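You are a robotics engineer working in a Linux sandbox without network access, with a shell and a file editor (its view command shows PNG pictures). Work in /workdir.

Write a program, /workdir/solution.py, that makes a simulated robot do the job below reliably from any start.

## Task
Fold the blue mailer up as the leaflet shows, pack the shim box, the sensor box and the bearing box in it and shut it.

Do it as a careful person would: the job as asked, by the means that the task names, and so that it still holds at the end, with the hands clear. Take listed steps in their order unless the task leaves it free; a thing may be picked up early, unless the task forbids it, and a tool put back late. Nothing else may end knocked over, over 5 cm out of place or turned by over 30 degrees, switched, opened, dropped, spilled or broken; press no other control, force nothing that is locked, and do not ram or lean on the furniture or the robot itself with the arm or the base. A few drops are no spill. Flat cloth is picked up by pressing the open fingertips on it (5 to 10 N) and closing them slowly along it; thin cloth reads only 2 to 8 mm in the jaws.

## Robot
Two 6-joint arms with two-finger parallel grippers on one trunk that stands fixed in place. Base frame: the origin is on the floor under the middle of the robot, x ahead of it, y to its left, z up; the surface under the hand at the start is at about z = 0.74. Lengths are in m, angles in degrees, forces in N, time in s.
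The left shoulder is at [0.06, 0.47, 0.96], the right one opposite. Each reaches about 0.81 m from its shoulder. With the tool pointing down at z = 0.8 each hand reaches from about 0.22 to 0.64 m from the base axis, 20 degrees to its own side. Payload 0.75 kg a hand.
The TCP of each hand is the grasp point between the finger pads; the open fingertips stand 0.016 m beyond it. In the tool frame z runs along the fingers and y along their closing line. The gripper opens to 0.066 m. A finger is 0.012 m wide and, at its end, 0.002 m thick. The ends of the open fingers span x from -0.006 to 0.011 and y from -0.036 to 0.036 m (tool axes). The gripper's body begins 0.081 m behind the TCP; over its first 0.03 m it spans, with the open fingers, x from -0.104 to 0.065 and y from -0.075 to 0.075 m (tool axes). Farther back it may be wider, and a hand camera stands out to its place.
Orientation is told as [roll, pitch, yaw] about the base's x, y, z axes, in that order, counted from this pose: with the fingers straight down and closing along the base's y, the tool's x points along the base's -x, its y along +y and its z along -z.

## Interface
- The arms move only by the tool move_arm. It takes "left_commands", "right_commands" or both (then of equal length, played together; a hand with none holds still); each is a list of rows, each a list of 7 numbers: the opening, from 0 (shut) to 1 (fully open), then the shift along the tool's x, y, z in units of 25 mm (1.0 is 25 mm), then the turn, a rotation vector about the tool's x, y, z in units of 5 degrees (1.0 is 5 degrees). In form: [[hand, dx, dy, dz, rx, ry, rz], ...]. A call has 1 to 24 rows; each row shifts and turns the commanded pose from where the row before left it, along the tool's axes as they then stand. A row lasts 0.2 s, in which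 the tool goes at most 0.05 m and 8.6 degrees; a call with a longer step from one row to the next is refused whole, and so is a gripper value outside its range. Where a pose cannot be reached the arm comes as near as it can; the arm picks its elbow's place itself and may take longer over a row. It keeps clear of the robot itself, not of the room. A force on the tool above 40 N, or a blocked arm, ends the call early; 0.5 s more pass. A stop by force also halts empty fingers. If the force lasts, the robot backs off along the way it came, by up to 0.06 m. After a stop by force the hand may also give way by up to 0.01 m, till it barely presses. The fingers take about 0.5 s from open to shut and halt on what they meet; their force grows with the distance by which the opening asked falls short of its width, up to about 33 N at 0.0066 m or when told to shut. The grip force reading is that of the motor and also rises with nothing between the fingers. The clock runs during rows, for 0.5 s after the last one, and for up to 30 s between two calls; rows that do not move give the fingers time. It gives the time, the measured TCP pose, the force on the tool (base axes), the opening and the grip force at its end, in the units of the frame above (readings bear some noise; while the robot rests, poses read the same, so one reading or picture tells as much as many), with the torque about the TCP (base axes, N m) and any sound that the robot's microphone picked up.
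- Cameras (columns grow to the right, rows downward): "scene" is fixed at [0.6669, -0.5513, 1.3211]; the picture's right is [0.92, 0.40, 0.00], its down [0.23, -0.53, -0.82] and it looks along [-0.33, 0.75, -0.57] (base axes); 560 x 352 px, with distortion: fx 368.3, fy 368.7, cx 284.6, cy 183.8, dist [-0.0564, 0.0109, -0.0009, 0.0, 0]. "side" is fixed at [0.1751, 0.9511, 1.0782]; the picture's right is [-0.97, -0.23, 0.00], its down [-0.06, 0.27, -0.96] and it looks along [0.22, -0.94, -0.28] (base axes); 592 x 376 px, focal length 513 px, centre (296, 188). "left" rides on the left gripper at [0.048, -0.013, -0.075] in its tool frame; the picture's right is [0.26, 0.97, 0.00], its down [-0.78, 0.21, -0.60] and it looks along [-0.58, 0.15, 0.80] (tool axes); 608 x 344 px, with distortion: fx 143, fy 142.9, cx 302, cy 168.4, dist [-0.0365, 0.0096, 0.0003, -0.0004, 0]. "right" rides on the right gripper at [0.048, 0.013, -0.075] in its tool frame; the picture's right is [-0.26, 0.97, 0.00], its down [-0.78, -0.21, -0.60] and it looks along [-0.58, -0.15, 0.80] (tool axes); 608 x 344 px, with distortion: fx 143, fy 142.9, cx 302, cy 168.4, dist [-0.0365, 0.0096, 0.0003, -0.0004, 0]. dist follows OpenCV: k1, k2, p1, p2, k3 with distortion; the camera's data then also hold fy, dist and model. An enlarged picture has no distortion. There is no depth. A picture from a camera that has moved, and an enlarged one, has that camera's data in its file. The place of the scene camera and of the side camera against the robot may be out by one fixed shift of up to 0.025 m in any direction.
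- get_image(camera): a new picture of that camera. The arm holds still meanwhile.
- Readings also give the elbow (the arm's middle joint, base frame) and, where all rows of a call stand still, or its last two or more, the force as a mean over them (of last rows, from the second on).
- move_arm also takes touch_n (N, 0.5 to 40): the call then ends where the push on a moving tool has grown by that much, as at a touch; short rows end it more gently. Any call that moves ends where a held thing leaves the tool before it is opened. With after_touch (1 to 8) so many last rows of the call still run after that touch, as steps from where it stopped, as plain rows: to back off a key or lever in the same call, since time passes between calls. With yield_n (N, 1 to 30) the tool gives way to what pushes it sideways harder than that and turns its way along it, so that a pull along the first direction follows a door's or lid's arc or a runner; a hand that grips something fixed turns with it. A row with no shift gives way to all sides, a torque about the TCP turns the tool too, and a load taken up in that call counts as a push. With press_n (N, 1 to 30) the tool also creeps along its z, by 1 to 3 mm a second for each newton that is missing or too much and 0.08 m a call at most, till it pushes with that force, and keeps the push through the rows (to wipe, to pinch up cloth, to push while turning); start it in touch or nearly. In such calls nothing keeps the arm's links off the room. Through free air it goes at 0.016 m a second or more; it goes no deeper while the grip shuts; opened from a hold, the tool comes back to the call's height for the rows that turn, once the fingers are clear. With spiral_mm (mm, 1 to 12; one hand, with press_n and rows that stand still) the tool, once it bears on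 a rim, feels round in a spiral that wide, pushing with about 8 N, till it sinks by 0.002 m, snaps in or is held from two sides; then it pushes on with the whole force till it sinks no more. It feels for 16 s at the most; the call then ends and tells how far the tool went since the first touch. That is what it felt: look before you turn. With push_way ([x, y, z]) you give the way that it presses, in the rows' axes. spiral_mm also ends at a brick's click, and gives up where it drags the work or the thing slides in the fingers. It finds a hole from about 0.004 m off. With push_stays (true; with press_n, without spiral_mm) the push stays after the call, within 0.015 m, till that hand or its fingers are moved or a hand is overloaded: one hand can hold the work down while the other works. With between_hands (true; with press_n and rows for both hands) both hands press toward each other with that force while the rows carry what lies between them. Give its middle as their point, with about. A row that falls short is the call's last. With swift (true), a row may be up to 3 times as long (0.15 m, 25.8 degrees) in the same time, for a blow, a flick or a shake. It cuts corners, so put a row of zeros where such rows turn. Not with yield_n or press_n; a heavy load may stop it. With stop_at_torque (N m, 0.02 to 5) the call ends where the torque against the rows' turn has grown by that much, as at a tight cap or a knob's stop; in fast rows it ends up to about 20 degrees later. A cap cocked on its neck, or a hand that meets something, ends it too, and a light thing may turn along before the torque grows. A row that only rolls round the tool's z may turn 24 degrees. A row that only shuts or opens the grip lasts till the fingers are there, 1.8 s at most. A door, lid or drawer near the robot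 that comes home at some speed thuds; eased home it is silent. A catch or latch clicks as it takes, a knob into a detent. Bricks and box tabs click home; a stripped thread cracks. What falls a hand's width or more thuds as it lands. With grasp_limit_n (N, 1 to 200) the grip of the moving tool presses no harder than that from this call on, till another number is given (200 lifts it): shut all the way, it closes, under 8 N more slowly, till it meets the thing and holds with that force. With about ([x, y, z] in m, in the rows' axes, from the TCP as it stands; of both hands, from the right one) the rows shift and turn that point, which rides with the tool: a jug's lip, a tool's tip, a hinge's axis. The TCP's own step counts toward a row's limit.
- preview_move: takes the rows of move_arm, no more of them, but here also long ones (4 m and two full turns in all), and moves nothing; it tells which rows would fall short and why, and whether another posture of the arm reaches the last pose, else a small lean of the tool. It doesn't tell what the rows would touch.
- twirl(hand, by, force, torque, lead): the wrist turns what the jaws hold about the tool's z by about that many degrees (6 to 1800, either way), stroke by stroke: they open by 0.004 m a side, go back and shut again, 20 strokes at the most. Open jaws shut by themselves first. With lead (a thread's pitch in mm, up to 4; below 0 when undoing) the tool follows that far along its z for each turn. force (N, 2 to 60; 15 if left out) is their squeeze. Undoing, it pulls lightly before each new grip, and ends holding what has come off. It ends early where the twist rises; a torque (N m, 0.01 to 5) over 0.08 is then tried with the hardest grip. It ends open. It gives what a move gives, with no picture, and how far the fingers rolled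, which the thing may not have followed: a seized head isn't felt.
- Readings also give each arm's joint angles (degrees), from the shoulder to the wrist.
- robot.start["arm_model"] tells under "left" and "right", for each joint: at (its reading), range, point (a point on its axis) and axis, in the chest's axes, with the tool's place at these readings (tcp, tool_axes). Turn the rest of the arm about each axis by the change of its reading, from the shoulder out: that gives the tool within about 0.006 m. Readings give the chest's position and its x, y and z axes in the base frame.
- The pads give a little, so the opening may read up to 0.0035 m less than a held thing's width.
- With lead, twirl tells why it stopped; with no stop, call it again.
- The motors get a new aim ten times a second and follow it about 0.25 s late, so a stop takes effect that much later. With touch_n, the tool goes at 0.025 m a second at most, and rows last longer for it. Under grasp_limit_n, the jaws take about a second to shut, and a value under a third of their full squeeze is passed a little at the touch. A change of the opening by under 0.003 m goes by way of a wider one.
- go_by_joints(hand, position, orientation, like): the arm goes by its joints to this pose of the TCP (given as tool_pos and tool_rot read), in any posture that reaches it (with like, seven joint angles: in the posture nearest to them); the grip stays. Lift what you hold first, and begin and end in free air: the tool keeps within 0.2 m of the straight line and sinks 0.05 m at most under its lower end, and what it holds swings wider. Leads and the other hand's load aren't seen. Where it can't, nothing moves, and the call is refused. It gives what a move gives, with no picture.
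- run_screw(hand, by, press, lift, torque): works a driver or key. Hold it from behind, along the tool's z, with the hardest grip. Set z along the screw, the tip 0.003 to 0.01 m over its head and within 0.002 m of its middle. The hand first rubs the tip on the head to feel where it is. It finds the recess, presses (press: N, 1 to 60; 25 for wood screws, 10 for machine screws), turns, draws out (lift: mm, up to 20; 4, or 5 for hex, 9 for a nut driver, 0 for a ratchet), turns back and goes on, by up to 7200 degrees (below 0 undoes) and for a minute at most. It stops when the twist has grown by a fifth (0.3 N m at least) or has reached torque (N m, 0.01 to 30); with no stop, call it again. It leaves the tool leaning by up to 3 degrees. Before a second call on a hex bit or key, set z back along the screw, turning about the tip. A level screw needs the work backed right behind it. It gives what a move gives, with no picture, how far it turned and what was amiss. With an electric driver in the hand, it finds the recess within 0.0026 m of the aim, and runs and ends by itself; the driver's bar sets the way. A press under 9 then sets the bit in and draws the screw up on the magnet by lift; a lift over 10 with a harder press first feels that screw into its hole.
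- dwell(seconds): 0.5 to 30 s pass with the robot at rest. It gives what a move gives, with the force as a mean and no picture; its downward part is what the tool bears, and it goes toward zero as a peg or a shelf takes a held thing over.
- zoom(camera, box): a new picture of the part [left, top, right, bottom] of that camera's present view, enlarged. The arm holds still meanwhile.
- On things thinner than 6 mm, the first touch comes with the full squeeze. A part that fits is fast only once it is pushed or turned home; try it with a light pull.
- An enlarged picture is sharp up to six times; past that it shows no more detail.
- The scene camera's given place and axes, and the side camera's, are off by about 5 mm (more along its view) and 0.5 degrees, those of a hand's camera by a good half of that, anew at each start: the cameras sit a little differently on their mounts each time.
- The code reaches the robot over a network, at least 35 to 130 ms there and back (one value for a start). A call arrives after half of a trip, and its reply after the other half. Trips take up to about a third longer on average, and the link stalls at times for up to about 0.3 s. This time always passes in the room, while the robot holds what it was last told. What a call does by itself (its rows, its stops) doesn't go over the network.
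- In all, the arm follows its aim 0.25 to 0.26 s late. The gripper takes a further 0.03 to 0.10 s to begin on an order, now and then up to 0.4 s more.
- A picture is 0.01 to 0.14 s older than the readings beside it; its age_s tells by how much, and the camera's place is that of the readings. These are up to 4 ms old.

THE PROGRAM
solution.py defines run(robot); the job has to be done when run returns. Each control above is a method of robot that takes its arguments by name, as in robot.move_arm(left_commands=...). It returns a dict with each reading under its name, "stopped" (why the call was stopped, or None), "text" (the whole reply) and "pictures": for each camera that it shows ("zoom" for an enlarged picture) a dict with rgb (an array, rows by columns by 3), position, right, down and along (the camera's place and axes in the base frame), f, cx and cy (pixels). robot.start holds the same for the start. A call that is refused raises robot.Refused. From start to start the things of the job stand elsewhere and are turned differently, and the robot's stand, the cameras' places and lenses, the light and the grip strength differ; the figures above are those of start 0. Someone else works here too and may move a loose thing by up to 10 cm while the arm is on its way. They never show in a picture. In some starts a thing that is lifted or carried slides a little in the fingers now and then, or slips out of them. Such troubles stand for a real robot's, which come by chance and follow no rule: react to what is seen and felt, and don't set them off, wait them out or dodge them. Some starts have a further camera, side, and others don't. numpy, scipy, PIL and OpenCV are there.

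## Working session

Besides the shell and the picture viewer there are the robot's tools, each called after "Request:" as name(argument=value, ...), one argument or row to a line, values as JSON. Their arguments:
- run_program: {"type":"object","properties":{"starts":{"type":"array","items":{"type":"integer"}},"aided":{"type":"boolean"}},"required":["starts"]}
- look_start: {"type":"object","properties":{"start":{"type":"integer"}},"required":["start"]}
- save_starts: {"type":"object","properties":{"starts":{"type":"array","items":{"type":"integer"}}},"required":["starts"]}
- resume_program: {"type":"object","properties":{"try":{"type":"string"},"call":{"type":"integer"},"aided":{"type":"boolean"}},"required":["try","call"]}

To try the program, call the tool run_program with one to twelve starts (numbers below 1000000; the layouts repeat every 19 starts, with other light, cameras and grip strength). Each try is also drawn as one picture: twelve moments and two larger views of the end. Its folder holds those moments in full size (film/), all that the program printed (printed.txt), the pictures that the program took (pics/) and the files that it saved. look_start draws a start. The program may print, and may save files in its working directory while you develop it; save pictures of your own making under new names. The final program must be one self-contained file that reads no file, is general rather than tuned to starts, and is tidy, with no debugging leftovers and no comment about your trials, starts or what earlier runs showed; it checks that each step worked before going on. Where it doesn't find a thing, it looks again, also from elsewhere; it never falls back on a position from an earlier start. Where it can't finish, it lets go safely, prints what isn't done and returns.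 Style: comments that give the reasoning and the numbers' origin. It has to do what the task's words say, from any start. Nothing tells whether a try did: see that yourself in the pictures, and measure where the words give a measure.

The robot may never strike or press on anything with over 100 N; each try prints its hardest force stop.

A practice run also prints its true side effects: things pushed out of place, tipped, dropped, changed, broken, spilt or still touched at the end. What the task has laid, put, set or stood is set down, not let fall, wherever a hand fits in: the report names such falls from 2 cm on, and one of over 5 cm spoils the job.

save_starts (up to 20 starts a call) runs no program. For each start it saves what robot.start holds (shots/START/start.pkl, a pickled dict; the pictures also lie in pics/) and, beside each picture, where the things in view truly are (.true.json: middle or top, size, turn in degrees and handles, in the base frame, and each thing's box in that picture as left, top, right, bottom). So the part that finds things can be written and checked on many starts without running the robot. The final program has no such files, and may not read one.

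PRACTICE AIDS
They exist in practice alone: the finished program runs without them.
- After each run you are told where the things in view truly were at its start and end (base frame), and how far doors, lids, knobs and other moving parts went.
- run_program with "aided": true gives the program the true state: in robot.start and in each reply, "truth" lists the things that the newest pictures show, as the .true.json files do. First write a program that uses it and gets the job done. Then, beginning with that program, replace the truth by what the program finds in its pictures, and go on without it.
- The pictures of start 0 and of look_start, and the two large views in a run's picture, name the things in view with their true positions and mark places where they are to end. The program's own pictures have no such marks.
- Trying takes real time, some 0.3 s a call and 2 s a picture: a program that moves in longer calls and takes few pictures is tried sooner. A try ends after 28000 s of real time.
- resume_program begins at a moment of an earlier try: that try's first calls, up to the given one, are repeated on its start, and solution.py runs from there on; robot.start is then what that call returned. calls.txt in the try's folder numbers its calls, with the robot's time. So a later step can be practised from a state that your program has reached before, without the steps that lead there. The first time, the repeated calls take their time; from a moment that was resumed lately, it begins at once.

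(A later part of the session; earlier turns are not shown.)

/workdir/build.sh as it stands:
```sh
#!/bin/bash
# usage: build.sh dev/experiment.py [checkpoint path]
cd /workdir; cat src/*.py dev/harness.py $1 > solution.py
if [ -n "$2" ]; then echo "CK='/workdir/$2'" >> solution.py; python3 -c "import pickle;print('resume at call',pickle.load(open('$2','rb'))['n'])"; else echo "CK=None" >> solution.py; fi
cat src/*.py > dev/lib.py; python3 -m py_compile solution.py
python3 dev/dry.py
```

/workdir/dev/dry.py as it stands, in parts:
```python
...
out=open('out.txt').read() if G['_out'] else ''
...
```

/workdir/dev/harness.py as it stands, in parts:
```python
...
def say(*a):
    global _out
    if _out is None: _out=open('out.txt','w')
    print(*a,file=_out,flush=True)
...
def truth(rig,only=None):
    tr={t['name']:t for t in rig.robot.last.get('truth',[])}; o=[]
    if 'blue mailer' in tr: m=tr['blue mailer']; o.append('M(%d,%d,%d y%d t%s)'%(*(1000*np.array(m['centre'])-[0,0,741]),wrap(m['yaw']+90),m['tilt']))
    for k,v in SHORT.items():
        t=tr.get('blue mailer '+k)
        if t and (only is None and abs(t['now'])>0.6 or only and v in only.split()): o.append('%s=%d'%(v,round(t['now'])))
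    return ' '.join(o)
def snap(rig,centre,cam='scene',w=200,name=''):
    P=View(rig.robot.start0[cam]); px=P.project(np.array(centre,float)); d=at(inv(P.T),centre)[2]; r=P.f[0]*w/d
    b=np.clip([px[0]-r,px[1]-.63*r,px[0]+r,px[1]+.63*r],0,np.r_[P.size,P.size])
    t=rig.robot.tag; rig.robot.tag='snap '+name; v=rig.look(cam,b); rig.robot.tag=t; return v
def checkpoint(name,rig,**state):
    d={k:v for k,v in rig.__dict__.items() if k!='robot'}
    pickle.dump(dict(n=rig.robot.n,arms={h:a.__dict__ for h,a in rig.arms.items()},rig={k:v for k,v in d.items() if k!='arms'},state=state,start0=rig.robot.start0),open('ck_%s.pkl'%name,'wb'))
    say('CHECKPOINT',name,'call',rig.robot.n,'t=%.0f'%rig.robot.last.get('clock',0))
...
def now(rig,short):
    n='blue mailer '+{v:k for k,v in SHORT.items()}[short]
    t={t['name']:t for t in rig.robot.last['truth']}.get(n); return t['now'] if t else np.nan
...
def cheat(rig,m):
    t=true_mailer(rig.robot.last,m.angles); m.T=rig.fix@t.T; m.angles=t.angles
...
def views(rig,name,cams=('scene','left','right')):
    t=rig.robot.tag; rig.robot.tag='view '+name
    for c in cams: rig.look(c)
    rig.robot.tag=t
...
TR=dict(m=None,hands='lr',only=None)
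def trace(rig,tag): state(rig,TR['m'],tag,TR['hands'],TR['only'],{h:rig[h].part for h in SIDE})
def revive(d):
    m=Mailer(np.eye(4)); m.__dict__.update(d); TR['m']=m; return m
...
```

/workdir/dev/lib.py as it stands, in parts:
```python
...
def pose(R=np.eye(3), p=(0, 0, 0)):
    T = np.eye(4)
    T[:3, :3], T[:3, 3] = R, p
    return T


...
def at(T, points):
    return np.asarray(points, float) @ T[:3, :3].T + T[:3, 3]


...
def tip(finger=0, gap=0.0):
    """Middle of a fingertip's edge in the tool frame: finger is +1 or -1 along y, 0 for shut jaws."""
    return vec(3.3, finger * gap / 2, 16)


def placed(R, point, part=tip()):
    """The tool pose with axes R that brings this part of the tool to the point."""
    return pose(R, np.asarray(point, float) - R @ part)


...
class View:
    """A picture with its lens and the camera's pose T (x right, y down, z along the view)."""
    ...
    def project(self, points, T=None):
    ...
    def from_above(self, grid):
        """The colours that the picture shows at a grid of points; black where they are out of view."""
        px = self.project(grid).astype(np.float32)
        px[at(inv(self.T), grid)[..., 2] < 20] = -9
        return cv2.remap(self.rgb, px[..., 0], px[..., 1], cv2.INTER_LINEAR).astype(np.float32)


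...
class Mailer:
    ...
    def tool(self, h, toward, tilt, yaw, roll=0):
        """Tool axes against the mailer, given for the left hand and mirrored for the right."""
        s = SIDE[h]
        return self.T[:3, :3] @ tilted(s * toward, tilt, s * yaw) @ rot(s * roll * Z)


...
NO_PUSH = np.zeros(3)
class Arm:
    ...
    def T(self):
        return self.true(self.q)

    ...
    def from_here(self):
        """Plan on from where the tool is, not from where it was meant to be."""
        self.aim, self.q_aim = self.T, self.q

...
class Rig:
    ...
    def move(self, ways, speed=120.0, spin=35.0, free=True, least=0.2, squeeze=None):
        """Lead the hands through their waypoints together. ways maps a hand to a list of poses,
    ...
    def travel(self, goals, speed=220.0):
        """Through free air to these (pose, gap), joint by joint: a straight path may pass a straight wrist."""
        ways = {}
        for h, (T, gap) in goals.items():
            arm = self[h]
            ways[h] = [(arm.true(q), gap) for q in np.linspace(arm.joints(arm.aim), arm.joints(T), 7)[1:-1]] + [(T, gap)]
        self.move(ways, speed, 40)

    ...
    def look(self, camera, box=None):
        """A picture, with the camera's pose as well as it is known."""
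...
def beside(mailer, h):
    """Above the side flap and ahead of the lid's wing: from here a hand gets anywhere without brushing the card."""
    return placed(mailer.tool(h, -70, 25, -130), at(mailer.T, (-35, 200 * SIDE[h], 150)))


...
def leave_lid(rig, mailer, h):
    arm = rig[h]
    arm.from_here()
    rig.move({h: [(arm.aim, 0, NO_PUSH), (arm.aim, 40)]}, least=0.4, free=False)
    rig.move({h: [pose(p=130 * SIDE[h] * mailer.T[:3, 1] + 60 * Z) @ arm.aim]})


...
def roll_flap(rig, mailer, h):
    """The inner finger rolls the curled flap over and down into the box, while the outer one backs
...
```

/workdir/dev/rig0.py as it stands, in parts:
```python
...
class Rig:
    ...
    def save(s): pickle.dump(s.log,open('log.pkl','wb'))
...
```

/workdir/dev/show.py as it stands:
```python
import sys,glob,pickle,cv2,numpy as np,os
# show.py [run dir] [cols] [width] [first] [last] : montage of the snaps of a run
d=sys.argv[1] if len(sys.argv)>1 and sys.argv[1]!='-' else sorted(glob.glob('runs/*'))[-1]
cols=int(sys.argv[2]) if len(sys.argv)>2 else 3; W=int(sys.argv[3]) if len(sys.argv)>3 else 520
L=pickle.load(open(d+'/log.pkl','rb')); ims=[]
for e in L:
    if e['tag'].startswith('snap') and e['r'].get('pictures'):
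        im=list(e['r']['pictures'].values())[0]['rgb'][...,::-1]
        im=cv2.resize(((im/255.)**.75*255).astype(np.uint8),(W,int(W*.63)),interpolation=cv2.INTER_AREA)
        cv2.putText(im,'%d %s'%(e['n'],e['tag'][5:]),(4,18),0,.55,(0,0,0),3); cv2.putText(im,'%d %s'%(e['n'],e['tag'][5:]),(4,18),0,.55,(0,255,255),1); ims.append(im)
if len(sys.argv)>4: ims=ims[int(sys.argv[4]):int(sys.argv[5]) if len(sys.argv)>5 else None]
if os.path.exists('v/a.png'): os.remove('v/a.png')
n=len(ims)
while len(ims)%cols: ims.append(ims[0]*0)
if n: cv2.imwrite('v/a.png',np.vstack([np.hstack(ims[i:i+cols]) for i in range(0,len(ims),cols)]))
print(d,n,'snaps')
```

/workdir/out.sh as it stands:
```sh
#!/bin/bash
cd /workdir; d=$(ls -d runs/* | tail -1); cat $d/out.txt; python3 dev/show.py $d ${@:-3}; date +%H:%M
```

```bash
cd /workdir; ./out.sh 2
```

```text
un t716 r[-37 -201 150] e[2 1 0] M(403,1,0 y-3 t0) Lout=50 Ltop=31 Lin=11
holding t728 r[71 -72 88] e[3 0 0] M(392,7,1 y-3 t0) B=81 lid=-4 Ltop=30 Lin=11
CHECKPOINT lidheld call 397 t=728
roll (50, 46, 42, 20, 0) gap 66 t737 l[3 141 106] e[-1 -1 0] M(391,6,1 y-3 t0) B=82 Lfe=102 Lbe=103 Lout=53 Ltop=30 Lin=11
roll (62, 62, 40, 22, 1) gap 66 t738 l[2 105 107] e[0 1 0] M(391,6,1 y-3 t0) B=82 Lfe=102 Lbe=103 Lout=71 Ltop=34 Lin=12
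roll (78, 76, 38, 22, 2) gap 66 t740 l[0 71 96] e[1 0 0] M(391,6,0 y-3 t0) B=82 Lfe=102 Lbe=103 Lout=87 Ltop=46 Lin=16
roll (89, 90, 36, 22, 2.5) gap 46 t742 l[3 55 79] e[-1 -2 1] M(391,6,0 y-3 t0) F=86 B=82 Lfe=102 Lbe=103 Lout=91 Ltop=69 Lin=21
roll (90, 110, 37, 18, 3) gap 46 t743 l[4 55 65] e[-2 -3 0] M(391,6,0 y-3 t0) F=86 B=82 Lfe=106 Lbe=101 Lout=91 Ltop=72 Lin=42
roll (90, 130, 40, 12, 3) gap 42 t745 l[4 59 50] e[-2 -4 1] M(391,6,0 y-3 t0) F=86 B=82 Lfe=92 Lbe=89 Lout=88 Ltop=79 Lin=58
roll (90, 150, 45, 6, 2) gap 34 t746 l[4 66 38] e[-2 -3 -1] M(391,6,0 y-3 t0) F=86 B=82 Lfe=91 Lbe=89 Lout=89 Ltop=78 Lin=76
roll (90, 168, 50, 2, 1) gap 20 t747 l[4 76 30] e[-2 0 -4] M(391,6,0 y-3 t0) F=86 B=82 Lfe=89 Lbe=89 Lout=89 Ltop=78 Lin=93
roll (90, 180, 55, -1, 0) gap 12 t748 l[3 84 28] e[-1 3 -8] M(391,5,0 y-3 t0) F=86 B=82 Lfe=90 Lbe=90 Lout=90 Ltop=69 Lin=110
pinch gap 10 t749 l[3 84 27] e[-1 2 -8] M(391,5,0 y-3 t0) F=86 B=82 Lfe=90 Lbe=90 Lout=90 Ltop=69 Lin=111
down gap 10 t750 l[3 84 27] e[-1 2 -8] M(391,5,0 y-3 t0) F=86 B=82 Lfe=90 Lbe=90 Lout=90 Ltop=69 Lin=111
down gap 10 t751 l[3 84 27] e[-1 2 -8] M(391,5,0 y-3 t0) F=86 B=82 Lfe=90 Lbe=90 Lout=90 Ltop=70 Lin=110
open t756 l[-2 90 17] e[4 -1 10] M(391,5,1 y-3 t0) F=86 B=82 Lfe=90 Lbe=90 Lout=90 Ltop=68 Lin=105
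rolled t758 l[2 86 92] e[1 2 0] M(391,5,1 y-2 t0) B=82 Lfe=89 Lbe=89 Lout=54 Ltop=43 Lin=65
end t768 l[-38 201 150] e[1 -1 0] M(391,5,0 y-3 t0) Lfe=89 Lbe=89 Lout=52 Ltop=43 Lin=65
CHECKPOINT side_left call 422 t=768
runs/057_start1 2 snaps
12:32
```

```bash
cd /workdir; cat > dev/x22.py <<'E'
def experiment(rig,m):
    m=revive(m); h='left'; o='right'; s=1; N='L'
    TR['only']='F B lid Lout Ltop Lin'; TR['hands']='r'
    a=rig[o]; a.from_here(); T=a.aim
    rig.move({o:[(T,0,-12*Z)]*2},free=False)
    for d in (3,6,9,12,15):
        rig.move({o:[(pose(p=-d*m.T[:3,0])@T,0,-12*Z)]*2},free=False); trace(rig,'d%d'%d)
        if now(rig,'B')>86.5: break
    cheat(rig,m); TR['hands']='l'
    TR['only']='F B %sfe %sbe %sout %stop %sin'%(N,N,N,N,N)
    roll_flap(rig,m,h); cheat(rig,m); trace(rig,'rolled')
    rig.travel({h:(beside(m,h),0)}); leave_lid(rig,m,o); rig.travel({o:(beside(m,o),0)}); snap(rig,at(m.T,(0,60*s,50)),'scene',170); views(rig,'x',('scene',h)); trace(rig,'end')
    checkpoint('side_'+h,rig,m=m.__dict__)
E
./build.sh dev/x22.py runs/057_start1/ck_lidheld.pkl
```

```text
resume at call 397
dry: 41 s roll_flap:1042 l rail/Lin 3; experiment:1155 l tip-1/Lin -7,f-1/Lin -6,f+1/Lin -6; leave_lid:957 r f-1/Rwing 4
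```

Request:
resume_program(
  try="057_start1",
  call=397,
  aided=true,
)

```text
start 1: the program ran to its end; ended at 770 s after 27 calls; force stops 0; side effects: none; picture: runs/058_start1/film.png
truly, at the start (base frame, m): blue mailer middle [0.298, -0.024, 0.741], turned -61.0 degrees; shim box middle [0.337, 0.45, 0.748], turned 135.0 degrees; blue mailer inside top [0.301, -0.022, 0.743], turned -61.0 degrees; sensor box middle [0.496, 0.313, 0.748], turned 99.0 degrees; bearing box middle [0.226, -0.379, 0.748], turned 143.0 degrees; blue mailer left lid wing middle [0.407, 0.16, 0.741], turned to 0.0 degrees (shut 90.0, open 0.0); blue mailer left back ear middle [0.323, 0.121, 0.741], turned to 0.0 degrees (shut 90.0, open 0.0); blue mailer right outer wall middle [0.36, -0.138, 0.741], turned to -0.0 degrees (shut 90.0, open 0.0); blue mailer right wall top middle [0.379, -0.173, 0.741], turned to 0.0 degrees (shut 90.0, open 0.0); blue mailer right front ear middle [0.272, -0.169, 0.741], turned to -0.0 degrees (shut 90.0, open 0.0); blue mailer right back ear middle [0.433, -0.081, 0.741], turned to 0.0 degrees (shut 90.0, open 0.0); blue mailer left inner wall middle [0.198, 0.16, 0.741], turned to 0.0 degrees (shut 90.0, open 0.0); blue mailer right inner wall middle [0.398, -0.207, 0.741], turned to 0.0 degrees (shut 90.0, open 0.0); blue mailer front wall middle [0.216, -0.068, 0.741], turned to -0.0 degrees (shut 90.0, open 0.0); blue mailer left wall top middle [0.216, 0.125, 0.741], turned to 0.0 degrees (shut 90.0, open 0.0); blue mailer back wall middle [0.379, 0.021, 0.741], turned to -0.0 degrees (shut 90.0, open 0.0)
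truly, at the end (base frame, m): blue mailer middle [0.371, -0.001, 0.741], turned -91.0 degrees; shim box middle [0.337, 0.45, 0.748], turned 135.0 degrees; blue mailer inside top [0.375, -0.001, 0.743], turned -91.0 degrees; sensor box middle [0.496, 0.313, 0.748], turned 99.0 degrees; bearing box middle [0.226, -0.379, 0.748], turned 143.0 degrees; blue mailer left wall top middle [0.372, 0.137, 0.802], turned to 53.6 degrees (shut 90.0, open 0.0); blue mailer left inner wall middle [0.372, 0.106, 0.825], turned to 41.8 degrees (shut 90.0, open 0.0); blue mailer left lid wing middle [0.464, 0.107, 0.864], turned to -1.4 degrees (shut 90.0, open 0.0); blue mailer right lid wing middle [0.461, -0.111, 0.864], turned to 1.4 degrees (shut 90.0, open 0.0); blue mailer left outer wall middle [0.372, 0.115, 0.77], turned to 50.9 degrees (shut 90.0, open 0.0); blue mailer right inner wall middle [0.368, -0.21, 0.742], turned to -0.1 degrees (shut 90.0, open 0.0); blue mailer right wall top middle [0.369, -0.171, 0.742], turned to 0.4 degrees (shut 90.0, open 0.0); blue mailer left front ear middle [0.338, 0.089, 0.778], turned to 89.6 degrees (shut 90.0, open 0.0); blue mailer right front ear middle [0.336, -0.085, 0.778], turned to 102.2 degrees (shut 90.0, open 0.0); blue mailer left back ear middle [0.414, 0.088, 0.782], turned to 89.4 degrees (shut 90.0, open 0.0); blue mailer right outer wall middle [0.369, -0.131, 0.741], turned to -0.0 degrees (shut 90.0, open 0.0)
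truly, parts that move: blue mailer left lid wing turns from 90 (shut) to 0 (open) degrees: 0 at the start, -1.5 to 0.7 on the way, -1.4 at the end; blue mailer left back ear turns from 90 (shut) to 0 (open) degrees: 0 at the start, 0 to 102.7 on the way, 89.4 at the end; blue mailer right outer wall turns from 90 (shut) to 0 (open) degrees: -0 at the start, -0.4 to 0.3 on the way, -0 at the end; blue mailer right wall top turns from 90 (shut) to 0 (open) degrees: 0 at the start, 0 to 0.4 on the way, 0.4 at the end; blue mailer right front ear turns from 90 (shut) to 0 (open) degrees: -0 at the start, -0 to 102.4 on the way, 102.2 at the end; blue mailer right back ear turns from 90 (shut) to 0 (open) degrees: 0 at the start, 0 to 102.5 on the way, 102.5 at the end; blue mailer left inner wall turns from 90 (shut) to 0 (open) degrees: 0 at the start, 0 to 74.3 on the way, 41.8 at the end; blue mailer right inner wall turns from 90 (shut) to 0 (open) degrees: 0 at the start, -0.1 to 0 on the way, -0.1 at the end
```

```bash
cd /workdir; ./out.sh 2
```

```text
d3 t730 r[59 -72 89] e[4 1 -1] M(394,3,1 y-1 t0) F=86 B=90 lid=-11 Lin=11
roll (50, 46, 42, 20, 0) gap 66 t739 l[1 139 105] e[0 0 1] M(394,3,1 y-1 t0) B=92 Lfe=102 Lout=54 Ltop=30 Lin=11
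roll (62, 62, 40, 22, 1) gap 66 t740 l[-1 104 108] e[1 1 -1] M(394,3,1 y-1 t0) B=92 Lfe=102 Lbe=103 Lout=72 Ltop=32 Lin=11
roll (78, 76, 38, 22, 2) gap 66 t742 l[0 71 97] e[0 0 -1] M(394,2,1 y-1 t0) B=92 Lfe=102 Lbe=103 Lout=85 Ltop=48 Lin=17
roll (89, 90, 36, 22, 2.5) gap 46 t744 l[2 55 79] e[-2 -2 0] M(394,2,1 y-1 t0) F=86 B=91 Lfe=102 Lbe=103 Lout=90 Ltop=65 Lin=27
roll (90, 110, 37, 18, 3) gap 46 t745 l[1 53 63] e[-1 -1 2] M(394,2,1 y-1 t0) F=86 B=91 Lfe=102 Lbe=103 Lout=90 Ltop=67 Lin=50
roll (90, 130, 40, 12, 3) gap 42 t747 l[2 59 50] e[-2 -3 1] M(394,2,1 y-1 t0) F=87 B=91 Lfe=91 Lbe=96 Lout=88 Ltop=80 Lin=57
roll (90, 150, 45, 6, 2) gap 33 t748 l[2 65 37] e[-2 -1 0] M(394,1,1 y-1 t0) F=86 B=91 Lfe=90 Lbe=92 Lout=89 Ltop=95 Lin=59
roll (90, 168, 50, 2, 1) gap 22 t750 l[1 73 35] e[-1 4 -8] M(394,0,1 y-1 t0) F=86 B=91 Lfe=90 Lbe=90 Lout=89 Ltop=95 Lin=69
roll (90, 180, 55, -1, 0) gap 22 t751 l[1 78 33] e[-1 9 -14] M(394,0,0 y0 t0) F=86 B=91 Lfe=90 Lbe=90 Lout=89 Ltop=95 Lin=69
pinch gap 22 t752 l[1 79 33] e[-1 9 -14] M(394,0,0 y0 t0) F=86 B=91 Lfe=90 Lbe=90 Lout=89 Ltop=94 Lin=69
down gap 22 t753 l[1 79 33] e[-1 9 -14] M(394,0,0 y0 t0) F=86 B=91 Lfe=90 Lbe=90 Lout=89 Ltop=94 Lin=70
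down gap 22 t754 l[1 79 33] e[-1 9 -14] M(394,0,0 y0 t0) F=86 B=91 Lfe=90 Lbe=90 Lout=89 Ltop=94 Lin=70
open t759 l[-3 82 20] e[4 0 13] M(393,1,1 y-1 t0) F=86 B=91 Lfe=90 Lbe=90 Lout=89 Ltop=90 Lin=74
rolled t760 l[16 86 98] e[0 0 0] M(372,-3,8 y-1 t7) B=79 Lfe=90 Lbe=89 Lout=64 Ltop=56 Lin=43
end t770 l[-27 198 151] e[0 2 -1] M(371,-1,0 y-1 t0) Lfe=90 Lbe=89 Lout=51 Ltop=54 Lin=42
CHECKPOINT side_left call 424 t=770
runs/058_start1 2 snaps
12:35
```

```bash
cd /workdir; cat runs/057_start1/calls.txt | tail -28 | cut -c1-120; cat dev/mkck.py; cat dev/tr.py
```

```text
395 725.4 s move_arm
396 726.4 s move_arm
397 727.8 s move_arm
398 733.2 s move_arm
399 734.5 s move_arm
400 736.7 s move_arm
401 738.5 s move_arm
402 740.5 s move_arm
403 742.0 s move_arm
404 743.2 s move_arm
405 744.7 s move_arm
406 745.7 s move_arm
407 746.6 s move_arm
408 747.6 s move_arm
409 749.0 s move_arm
410 750.0 s move_arm
411 750.9 s move_arm
412 751.0 s zoom
413 754.5 s dwell
414 755.7 s move_arm
415 758.0 s move_arm
416 761.1 s move_arm
417 762.8 s move_arm
418 764.6 s move_arm
419 767.6 s move_arm
420 767.6 s zoom
421 767.7 s get_image
422 767.8 s get_image
# mkck.py runs/NNN n : a checkpoint ck_n.pkl from the log entry of call n
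from model import *
import os; from lib import PANELS
src=open('/workdir/dev/harness.py').read(); exec(src[src.index('SHORT='):src.index('def snap')]); exec(src[src.index('PIV='):src.index('def cheat')])
d=sys.argv[1]; n=int(sys.argv[2]); L=pickle.load(open(d+'/log.pkl','rb')); e=[e for e in L if e['n']==n][0]
base=pickle.load(open(sys.argv[3] if len(sys.argv)>3 else glob.glob(d+'/ck_*.pkl')[0],'rb')); arms={}
ang=dict(base['state']['m']['angles'])
for x in L:
    if x['n']<=n and any(t['name']=='blue mailer' for t in x['r'].get('truth',[])): M=true_mailer(x['r'],ang); ang=M.angles
r=[x['r'] for x in L if x['n']<=n and 'clock' in x['r']][-1]
for h in SIDE: a=Arm.__new__(Arm); a.__dict__.update(e['arms'][h]); a.update(r); arms[h]=a.__dict__
M.T=e['fix']@M.T
pickle.dump(dict(base,n=n,arms=arms,state=dict(m=M.__dict__)),open(d+'/ck_%d.pkl'%n,'wb'))
# tr.py run first last [hands] [finger] : tips in the true mailer frame, error, force, truth per call
from model import *
import re; from lib import PANELS
src=open('/workdir/dev/harness.py').read(); exec(src[src.index('SHORT='):src.index('def snap')]); exec(src[src.index('PIV='):src.index('def cheat')])
d=sys.argv[1] if sys.argv[1]!='-' else sorted(glob.glob('/workdir/runs/*'))[-1]
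L=pickle.load(open(d+'/log.pkl','rb')); hands=[h for h in SIDE if len(sys.argv)<5 or h[0] in sys.argv[4]]
fin=int(sys.argv[5]) if len(sys.argv)>5 else 0
class O: pass
for e in L:
    if not int(sys.argv[2])<=e['n']<=int(sys.argv[3]) or 'clock' not in e['r']: continue
    r=O(); r.robot=O(); r.robot.last=e['r']; s='%d t%.1f'%(e['n'],e['r']['clock'])
    try: M=e.get('fix',np.eye(4))@true_place(r)
    except Exception: M=on_table(0,0,0)
    for h in hands:
        a=Arm.__new__(Arm); a.__dict__.update(e['arms'][h]); a.update(e['r']); part=tip(fin*SIDE[h],a.gap)
        p=at(inv(M)@a.T,part); s+=' %s%s e%s F%s g%.0f'%(h[0],p,at(inv(M)@a.aim,part)-p,np.round(a.force@M[:3,:3]).astype(int),a.gap)
    print(re.sub(r'\s+',' ',s).replace('[ ','['),truth(r))
```

```bash
cd /workdir; (cd dev; python3 mkck.py ../runs/057_start1 409); python3 - <<'E'
s=open('/workdir/dev/harness.py').read()
s=s.replace("o.append('%s=%d'%(v,round(t['now'])))","o.append('%s=%d'%(v,round(t['now'])))")
open('/workdir/dev/harness.py','w').write(s)
E
cat > dev/x22.py <<'E'
def experiment(rig,m):
    m=revive(m); h='left'; o='right'; s=1; N='L'; TR['hands']='l'
    TR['only']='F B %sfe %sbe %sout %stop %sin'%(N,N,N,N,N)
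    a=rig[h]; a.from_here(); a.push=NO_PUSH; T=a.aim; a.part=tip(1,10)
    rig.move({h:[(pose(p=2*Z)@T,0)]*2},free=False,squeeze=8); trace(rig,'relax gap %.1f %s'%(a.gap,a.force))
    rig.move({h:[(pose(p=14*Z)@T,0)]*2},20,free=False); trace(rig,'up gap %.1f %s'%(a.gap,a.force))
    for d in (10,6,2,-2,-6,-10,-14):
        rig.move({h:[(pose(p=d*Z)@T,0,-8*Z)]*2},20,free=False); trace(rig,'d%d gap %.1f %s'%(d,a.gap,a.force))
    for sq in (14,20):
        a.from_here(); T=a.aim
        rig.move({h:[(T,0,NO_PUSH)]*2},free=False,squeeze=6)
        rig.move({h:[pose(p=12*Z)@T]},20,free=False); trace(rig,'up gap %.1f %s'%(a.gap,a.force))
        rig.move({h:[pose(p=10*Z)@T]*3},20,free=False,squeeze=sq)
        for d in (6,2,-2):
            rig.move({h:[(pose(p=d*Z)@T,0,-sq*Z)]*2},20,free=False); trace(rig,'sq%d d%d gap %.1f %s'%(sq,d,a.gap,a.force))
    snap(rig,at(m.T,(0,60*s,50)),'scene',120); views(rig,'x',(h,))
E
./build.sh dev/x22.py runs/057_start1/ck_409.pkl
```

```text
resume at call 409
dry: 20 s 
```

Request:
resume_program(
  try="057_start1",
  call=409,
  aided=true,
)

```text
start 1: the program ran to its end; ended at 771 s after 23 calls; force stops 0; side effects: spares box is still touched; spares box lid is still touched; spares box right dust is still touched; spares box left side is still touched; spares box left inner is still touched; picture: runs/059_start1/film.png
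truly, at the start (base frame, m): blue mailer middle [0.298, -0.024, 0.741], turned -61.0 degrees; shim box middle [0.337, 0.45, 0.748], turned 135.0 degrees; blue mailer inside top [0.301, -0.022, 0.743], turned -61.0 degrees; sensor box middle [0.496, 0.313, 0.748], turned 99.0 degrees; bearing box middle [0.226, -0.379, 0.748], turned 143.0 degrees; blue mailer left lid wing middle [0.407, 0.16, 0.741], turned to 0.0 degrees (shut 90.0, open 0.0); blue mailer left back ear middle [0.323, 0.121, 0.741], turned to 0.0 degrees (shut 90.0, open 0.0); blue mailer right outer wall middle [0.36, -0.138, 0.741], turned to -0.0 degrees (shut 90.0, open 0.0); blue mailer right wall top middle [0.379, -0.173, 0.741], turned to 0.0 degrees (shut 90.0, open 0.0); blue mailer right front ear middle [0.272, -0.169, 0.741], turned to -0.0 degrees (shut 90.0, open 0.0); blue mailer right back ear middle [0.433, -0.081, 0.741], turned to 0.0 degrees (shut 90.0, open 0.0); blue mailer left inner wall middle [0.198, 0.16, 0.741], turned to 0.0 degrees (shut 90.0, open 0.0); blue mailer right inner wall middle [0.398, -0.207, 0.741], turned to 0.0 degrees (shut 90.0, open 0.0); blue mailer front wall middle [0.216, -0.068, 0.741], turned to -0.0 degrees (shut 90.0, open 0.0); blue mailer left wall top middle [0.216, 0.125, 0.741], turned to 0.0 degrees (shut 90.0, open 0.0); blue mailer back wall middle [0.379, 0.021, 0.741], turned to -0.0 degrees (shut 90.0, open 0.0)
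truly, at the end (base frame, m): blue mailer middle [0.381, 0.003, 0.741], turned -89.0 degrees; shim box middle [0.337, 0.45, 0.748], turned 135.0 degrees; blue mailer inside top [0.385, 0.003, 0.743], turned -89.0 degrees; sensor box middle [0.496, 0.313, 0.748], turned 99.0 degrees; bearing box middle [0.226, -0.379, 0.748], turned 143.0 degrees; blue mailer left outer wall middle [0.38, 0.097, 0.778], turned to 90.0 degrees (shut 90.0, open 0.0); blue mailer left inner wall middle [0.38, 0.09, 0.781], turned to 110.2 degrees (shut 90.0, open 0.0); blue mailer left front ear middle [0.346, 0.093, 0.778], turned to 89.6 degrees (shut 90.0, open 0.0); blue mailer right lid wing middle [0.461, -0.105, 0.867], turned to 0.2 degrees (shut 90.0, open 0.0); blue mailer left back ear middle [0.416, 0.094, 0.78], turned to 89.6 degrees (shut 90.0, open 0.0); blue mailer left wall top middle [0.38, 0.093, 0.816], turned to 69.8 degrees (shut 90.0, open 0.0); blue mailer right back ear middle [0.419, -0.081, 0.78], turned to 102.5 degrees (shut 90.0, open 0.0); blue mailer lid middle [0.46, 0.004, 0.867], turned to -4.3 degrees (shut 90.0, open 0.0); blue mailer back wall middle [0.443, 0.004, 0.778], turned to 81.9 degrees (shut 90.0, open 0.0); blue mailer front wall middle [0.322, 0.003, 0.778], turned to 86.0 degrees (shut 90.0, open 0.0); blue mailer right front ear middle [0.348, -0.082, 0.778], turned to 102.3 degrees (shut 90.0, open 0.0)
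truly, parts that move: blue mailer left lid wing turns from 90 (shut) to 0 (open) degrees: 0 at the start, 0 to 0.7 on the way, 0.7 at the end; blue mailer left back ear turns from 90 (shut) to 0 (open) degrees: 0 at the start, 0 to 102.6 on the way, 89.6 at the end; blue mailer right outer wall turns from 90 (shut) to 0 (open) degrees: -0 at the start, -0 to 0.6 on the way, 0.6 at the end; blue mailer right wall top turns from 90 (shut) to 0 (open) degrees: 0 at the start, 0 to 0.4 on the way, 0.4 at the end; blue mailer right front ear turns from 90 (shut) to 0 (open) degrees: -0 at the start, -0 to 102.3 on the way, 102.3 at the end; blue mailer right back ear turns from 90 (shut) to 0 (open) degrees: 0 at the start, 0 to 102.5 on the way, 102.5 at the end; blue mailer left inner wall turns from 90 (shut) to 0 (open) degrees: 0 at the start, 0 to 111.7 on the way, 110.2 at the end; blue mailer right inner wall turns from 90 (shut) to 0 (open) degrees: 0 at the start, 0 to 0 on the way, 0 at the end
```

```bash
cd /workdir; ./out.sh 2
```

```text
relax gap 9.9 [4.5 -5.5 -8.4] t750 l[2 84 29] e[2 1 1] M(390,4,1 y-2 t1) F=86 B=82 Lfe=90 Lbe=90 Lout=90 Ltop=69 Lin=111
up gap 9.9 [3.9 -6.4 -9.8] t751 l[0 85 40] e[3 2 1] M(385,3,12 y-2 t9) F=86 B=86 Lfe=90 Lbe=90 Lout=90 Ltop=68 Lin=112
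d10 gap 9.9 [-0.9 -0.3 5.1] t752 l[1 84 31] e[6 2 6] M(385,3,4 y-2 t4) F=86 B=82 Lfe=90 Lbe=90 Lout=90 Ltop=69 Lin=111
d6 gap 9.9 [-3.2 3.3 9.3] t753 l[2 85 28] e[6 2 5] M(386,3,2 y-1 t2) F=86 B=82 Lfe=90 Lbe=90 Lout=90 Ltop=69 Lin=111
d2 gap 9.9 [0. -2.2 11. ] t754 l[4 84 25] e[6 2 4] M(387,3,1 y-1 t0) F=86 B=82 Lfe=90 Lbe=90 Lout=90 Ltop=69 Lin=111
d-2 gap 9.9 [-0.6 -2.5 10.9] t755 l[4 84 22] e[6 2 3] M(387,3,0 y-1 t0) F=86 B=82 Lfe=90 Lbe=90 Lout=90 Ltop=69 Lin=111
d-6 gap 9.9 [-0.9 -1.7 11. ] t756 l[5 84 19] e[5 2 2] M(387,3,0 y-1 t0) F=86 B=82 Lfe=90 Lbe=90 Lout=90 Ltop=69 Lin=111
d-10 gap 9.9 [-0.9 -0.6 11. ] t757 l[5 84 15] e[5 2 2] M(387,3,0 y-1 t0) F=86 B=82 Lfe=90 Lbe=90 Lout=90 Ltop=69 Lin=111
d-14 gap 9.9 [-1.2 0.3 10.5] t758 l[5 84 12] e[5 2 2] M(387,3,0 y-1 t0) F=86 B=82 Lfe=90 Lbe=90 Lout=90 Ltop=69 Lin=111
up gap 9.6 [3.9 -4.7 -9.5] t760 l[3 85 17] e[4 -1 6] M(382,3,6 y-1 t4) F=86 B=82 Lfe=90 Lbe=90 Lout=90 Ltop=68 Lin=112
sq14 d6 gap 9.0 [1.2 -1.1 14.9] t762 l[4 84 10] e[5 0 7] M(384,3,0 y0 t0) F=86 B=82 Lfe=90 Lbe=90 Lout=90 Ltop=68 Lin=112
sq14 d2 gap 9.0 [2.8 -1.9 15.3] t763 l[5 84 8] e[5 0 5] M(384,3,0 y0 t0) F=86 B=82 Lfe=90 Lbe=90 Lout=90 Ltop=69 Lin=111
sq14 d-2 gap 9.0 [3. -3.6 16.3] t764 l[4 84 5] e[5 0 4] M(384,3,0 y0 t0) F=86 B=82 Lfe=90 Lbe=90 Lout=90 Ltop=69 Lin=111
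up gap 9.3 [7.4 -8.3 -9. ] t766 l[2 85 12] e[3 -1 5] M(380,4,7 y0 t5) F=86 B=82 Lfe=90 Lbe=90 Lout=90 Ltop=69 Lin=111
sq20 d6 gap 8.7 [-2.8 5.2 20.5] t769 l[4 84 5] e[4 -1 6] M(381,3,0 y1 t0) F=86 B=82 Lfe=90 Lbe=90 Lout=90 Ltop=69 Lin=111
sq20 d2 gap 8.7 [-4. 5.8 25.9] t770 l[4 84 5] e[4 -1 2] M(381,3,0 y1 t0) F=86 B=82 Lfe=90 Lbe=90 Lout=90 Ltop=69 Lin=111
sq20 d-2 gap 8.4 [-4.4 5.9 30.6] t770 l[4 84 5] e[4 -1 -2] M(381,3,0 y1 t0) F=86 B=82 Lfe=90 Lbe=90 Lout=90 Ltop=70 Lin=110
runs/059_start1 1 snaps
12:39
```

```bash
cd /workdir; python3 - <<'E'
import pickle
L=pickle.load(open('runs/059_start1/log.pkl','rb'))
r=[e['r'] for e in L if 'truth' in e['r']][-1]
for t in r['truth']:
    if 'left' in t['name'] and 'wing' not in t['name'] or t['name'] in('blue mailer','blue mailer inside','blue mailer back wall'): print({k:v for k,v in t.items() if k not in('box',)})
E
ls runs/059_start1/pics runs/057_start1/pics
```

```text
{'name': 'blue mailer', 'centre': [0.381, 0.003, 0.741], 'size': [0.186, 0.113, 0.003], 'yaw': -89.0, 'tilt': 0, 'foot_top_z': [0.74, 0.743]}
{'name': 'blue mailer inside', 'top': [0.385, 0.003, 0.743], 'size': [0.142, 0.086], 'yaw': -89.0}
{'name': 'blue mailer left outer wall', 'centre': [0.38, 0.097, 0.778], 'moves': 'turns', 'axis': [1.0, 0.01, 0.0], 'pivot': [0.38, 0.097, 0.741], 'now': 90.0, 'shut_open': [90.0, 0.0]}
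{'name': 'blue mailer left inner wall', 'centre': [0.38, 0.09, 0.781], 'handles': [[0.38, 0.09, 0.753]], 'moves': 'turns', 'axis': [1.0, 0.01, 0.0], 'pivot': [0.38, 0.09, 0.817], 'now': 110.2, 'shut_open': [90.0, 0.0]}
{'name': 'blue mailer left front ear', 'centre': [0.346, 0.093, 0.778], 'handles': [[0.366, 0.093, 0.776]], 'moves': 'turns', 'axis': [0.07, 0.0, -1.0], 'pivot': [0.321, 0.093, 0.779], 'now': 89.6, 'shut_open': [90.0, 0.0]}
{'name': 'blue mailer left back ear', 'centre': [0.416, 0.094, 0.78], 'handles': [[0.397, 0.094, 0.779]], 'moves': 'turns', 'axis': [0.14, 0.0, 0.99], 'pivot': [0.442, 0.094, 0.778], 'now': 89.6, 'shut_open': [90.0, 0.0]}
{'name': 'blue mailer left wall top', 'centre': [0.38, 0.093, 0.816], 'moves': 'turns', 'axis': [1.0, 0.01, 0.0], 'pivot': [0.38, 0.097, 0.814], 'now': 69.8, 'shut_open': [90.0, 0.0]}
{'name': 'blue mailer back wall', 'centre': [0.443, 0.004, 0.778], 'moves': 'turns', 'axis': [0.01, -1.0, 0.0], 'pivot': [0.438, 0.004, 0.741], 'now': 81.9, 'shut_open': [90.0, 0.0]}
runs/057_start1/pics:
450_left.json
450_left.png
477_zoom.json
477_zoom.png
485_zoom.json
485_zoom.png
486_scene.json
486_scene.png
487_left.json
487_left.png

runs/059_start1/pics:
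499_zoom.json
499_zoom.png
500_left.json
500_left.png
```

View /workdir/v/a.png

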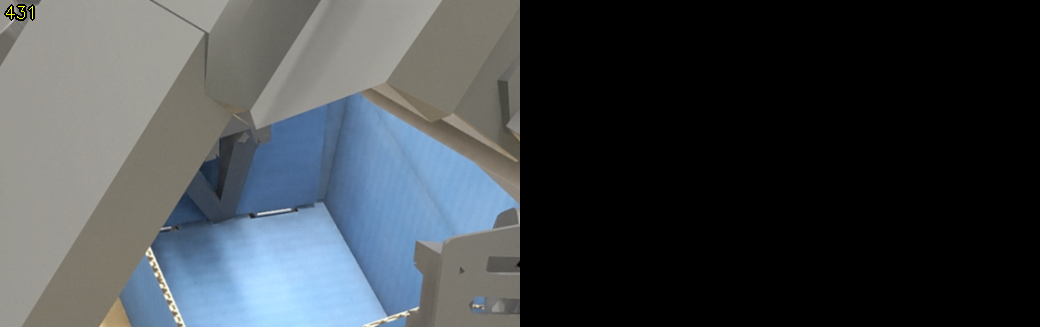

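```bash
cd /workdir; python3 - <<'E'
from PIL import Image
a=Image.open('runs/059_start1/pics/499_zoom.png'); b=Image.open('runs/059_start1/pics/500_left.png'); print(a.size,b.size)
w,h=a.size
a=a.crop((int(w*.28),int(h*.5),int(w*.68),int(h*.8))).resize((1000,int(1000*.3*h/(.4*w))),Image.BICUBIC)
b=b.crop((150,40,450,200)).resize((1000,533),Image.BICUBIC)
im=Image.new('RGB',(1000,a.size[1]+533)); im.paste(a,(0,0)); im.paste(b,(0,a.size[1])); im.save('v/b.png')
E
ls runs/*/pics/*zoom.png | wc -l; ls v | head -80
```

```text
(560, 350) (608, 344)
147
a.png
b.png
pnp.pkl
scenes.png
```

View /workdir/v/b.png

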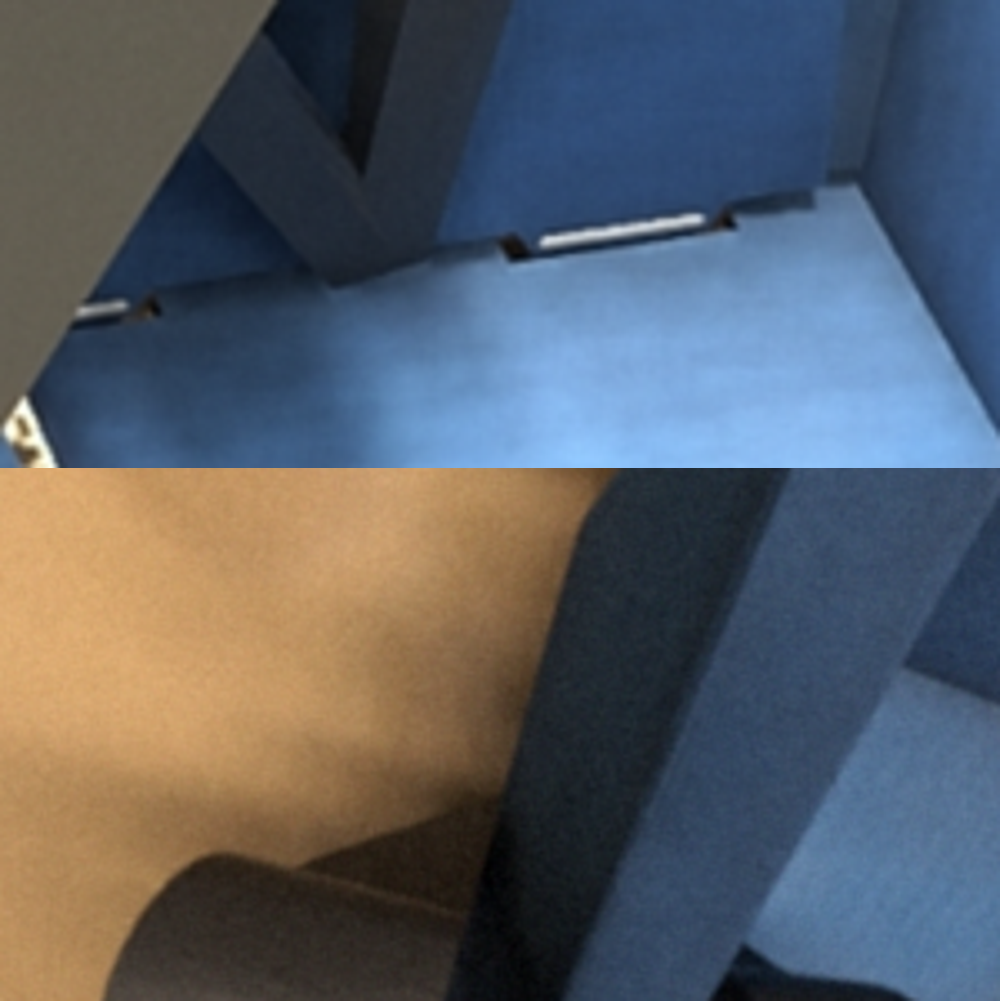

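```bash
cd /workdir; cat > dev/x23.py <<'E'
def experiment(rig,m):
    m=revive(m); h='left'; cheat(rig,m) if 'truth' in rig.robot.last else None
    rig.travel({h:(placed(m.tool(h,0,-25,0),at(m.T,(-10,105,45))),66)})
    cheat(rig,m); out=[]
    v=rig.look(h); px=v.project(at(m.T,(0,87,3))); say(px)
    for c,w in (((0,87,3),70),((0,245,3),40)):
        if c[1]>200: rig.travel({h:(placed(m.tool(h,0,-25,0),at(m.T,(-10,255,45))),66)}); v=rig.look(h)
        px=v.project(at(m.T,c)); v=rig.look(h,[px[0]-80,px[1]-90,px[0]+80,px[1]+90])
        P=View(rig.robot.start0[h]); v.T=rig[h].T@rig[h].mount
        xs,ys=np.meshgrid(np.arange(-65,65,.125),np.arange(c[1]+18,c[1]-18,-.125))
        im=v.from_above(at(m.T,np.dstack([xs,ys,np.full(xs.shape,3.)]))); out.append(im)
    im=np.vstack(out).astype(np.uint8)
    for k in range(0,im.shape[0],8): im[k,:6 if k%40!=24 else 16]=255
    cv2.imwrite('slots.png',im[...,::-1])
E
./build.sh dev/x23.py runs/022_start1/ck_shifted.pkl
```

```text
resume at call 37
dry: 5 s 
```

Request:
resume_program(
  try="022_start1",
  call=37,
  aided=true,
)

```text
start 1: the program ran to its end; ended at 53 s after 6 calls; force stops 0; side effects: none; picture: runs/060_start1/film.png
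truly, at the start (base frame, m): blue mailer middle [0.298, -0.024, 0.741], turned -61.0 degrees; shim box middle [0.337, 0.45, 0.748], turned 135.0 degrees; blue mailer inside top [0.301, -0.022, 0.743], turned -61.0 degrees; sensor box middle [0.496, 0.313, 0.748], turned 99.0 degrees; bearing box middle [0.226, -0.379, 0.748], turned 143.0 degrees; blue mailer left lid wing middle [0.407, 0.16, 0.741], turned to 0.0 degrees (shut 90.0, open 0.0); blue mailer left back ear middle [0.323, 0.121, 0.741], turned to 0.0 degrees (shut 90.0, open 0.0); blue mailer right outer wall middle [0.36, -0.138, 0.741], turned to -0.0 degrees (shut 90.0, open 0.0); blue mailer right wall top middle [0.379, -0.173, 0.741], turned to 0.0 degrees (shut 90.0, open 0.0); blue mailer right front ear middle [0.272, -0.169, 0.741], turned to -0.0 degrees (shut 90.0, open 0.0); blue mailer right back ear middle [0.433, -0.081, 0.741], turned to 0.0 degrees (shut 90.0, open 0.0); blue mailer left inner wall middle [0.198, 0.16, 0.741], turned to 0.0 degrees (shut 90.0, open 0.0); blue mailer right inner wall middle [0.398, -0.207, 0.741], turned to 0.0 degrees (shut 90.0, open 0.0); blue mailer front wall middle [0.216, -0.068, 0.741], turned to -0.0 degrees (shut 90.0, open 0.0); blue mailer left wall top middle [0.216, 0.125, 0.741], turned to 0.0 degrees (shut 90.0, open 0.0); blue mailer back wall middle [0.379, 0.021, 0.741], turned to -0.0 degrees (shut 90.0, open 0.0)
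truly, at the end (base frame, m): blue mailer middle [0.335, -0.005, 0.742], turned -85.0 degrees; shim box middle [0.337, 0.45, 0.748], turned 135.0 degrees; blue mailer inside top [0.338, -0.005, 0.743], turned -85.0 degrees; sensor box middle [0.496, 0.313, 0.748], turned 99.0 degrees; bearing box middle [0.226, -0.379, 0.748], turned 143.0 degrees; blue mailer left inner wall middle [0.315, 0.203, 0.742], turned to -0.0 degrees (shut 90.0, open 0.0); blue mailer left wall top middle [0.319, 0.164, 0.742], turned to -0.0 degrees (shut 90.0, open 0.0); blue mailer left outer wall middle [0.322, 0.124, 0.742], turned to 0.0 degrees (shut 90.0, open 0.0); blue mailer left back ear middle [0.415, 0.118, 0.742], turned to -0.0 degrees (shut 90.0, open 0.0); blue mailer left front ear middle [0.233, 0.101, 0.742], turned to 0.1 degrees (shut 90.0, open 0.0); blue mailer left lid wing middle [0.507, 0.121, 0.742], turned to 0.1 degrees (shut 90.0, open 0.0); blue mailer right inner wall middle [0.354, -0.213, 0.742], turned to -0.0 degrees (shut 90.0, open 0.0); blue mailer back wall middle [0.427, 0.004, 0.742], turned to -0.0 degrees (shut 90.0, open 0.0); blue mailer front wall middle [0.242, -0.014, 0.742], turned to 0.1 degrees (shut 90.0, open 0.0); blue mailer right wall top middle [0.35, -0.174, 0.742], turned to 0.3 degrees (shut 90.0, open 0.0); blue mailer right outer wall middle [0.347, -0.135, 0.741], turned to -0.0 degrees (shut 90.0, open 0.0)
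truly, parts that move: blue mailer left lid wing turns from 90 (shut) to 0 (open) degrees: 0 at the start, 0 to 0.1 on the way, 0.1 at the end; blue mailer left back ear turns from 90 (shut) to 0 (open) degrees: 0 at the start, -0.1 to 0 on the way, -0 at the end; blue mailer right outer wall turns from 90 (shut) to 0 (open) degrees: -0 at the start, -0 to -0 on the way, -0 at the end; blue mailer right wall top turns from 90 (shut) to 0 (open) degrees: 0 at the start, 0 to 0.3 on the way, 0.3 at the end; blue mailer right front ear turns from 90 (shut) to 0 (open) degrees: -0 at the start, -0 to -0 on the way, 0 at the end; blue mailer right back ear turns from 90 (shut) to 0 (open) degrees: 0 at the start, 0 to 0.1 on the way, 0.1 at the end; blue mailer left inner wall turns from 90 (shut) to 0 (open) degrees: 0 at the start, 0 to 0 on the way, -0 at the end; blue mailer right inner wall turns from 90 (shut) to 0 (open) degrees: 0 at the start, 0 to 0 on the way, -0 at the end
```

```bash
cd /workdir; ./out.sh 2; cp $(ls -d runs/* | tail -1)/slots.png v/b.png
```

```text
[278.3 154. ]
runs/060_start1 0 snaps
12:43
```

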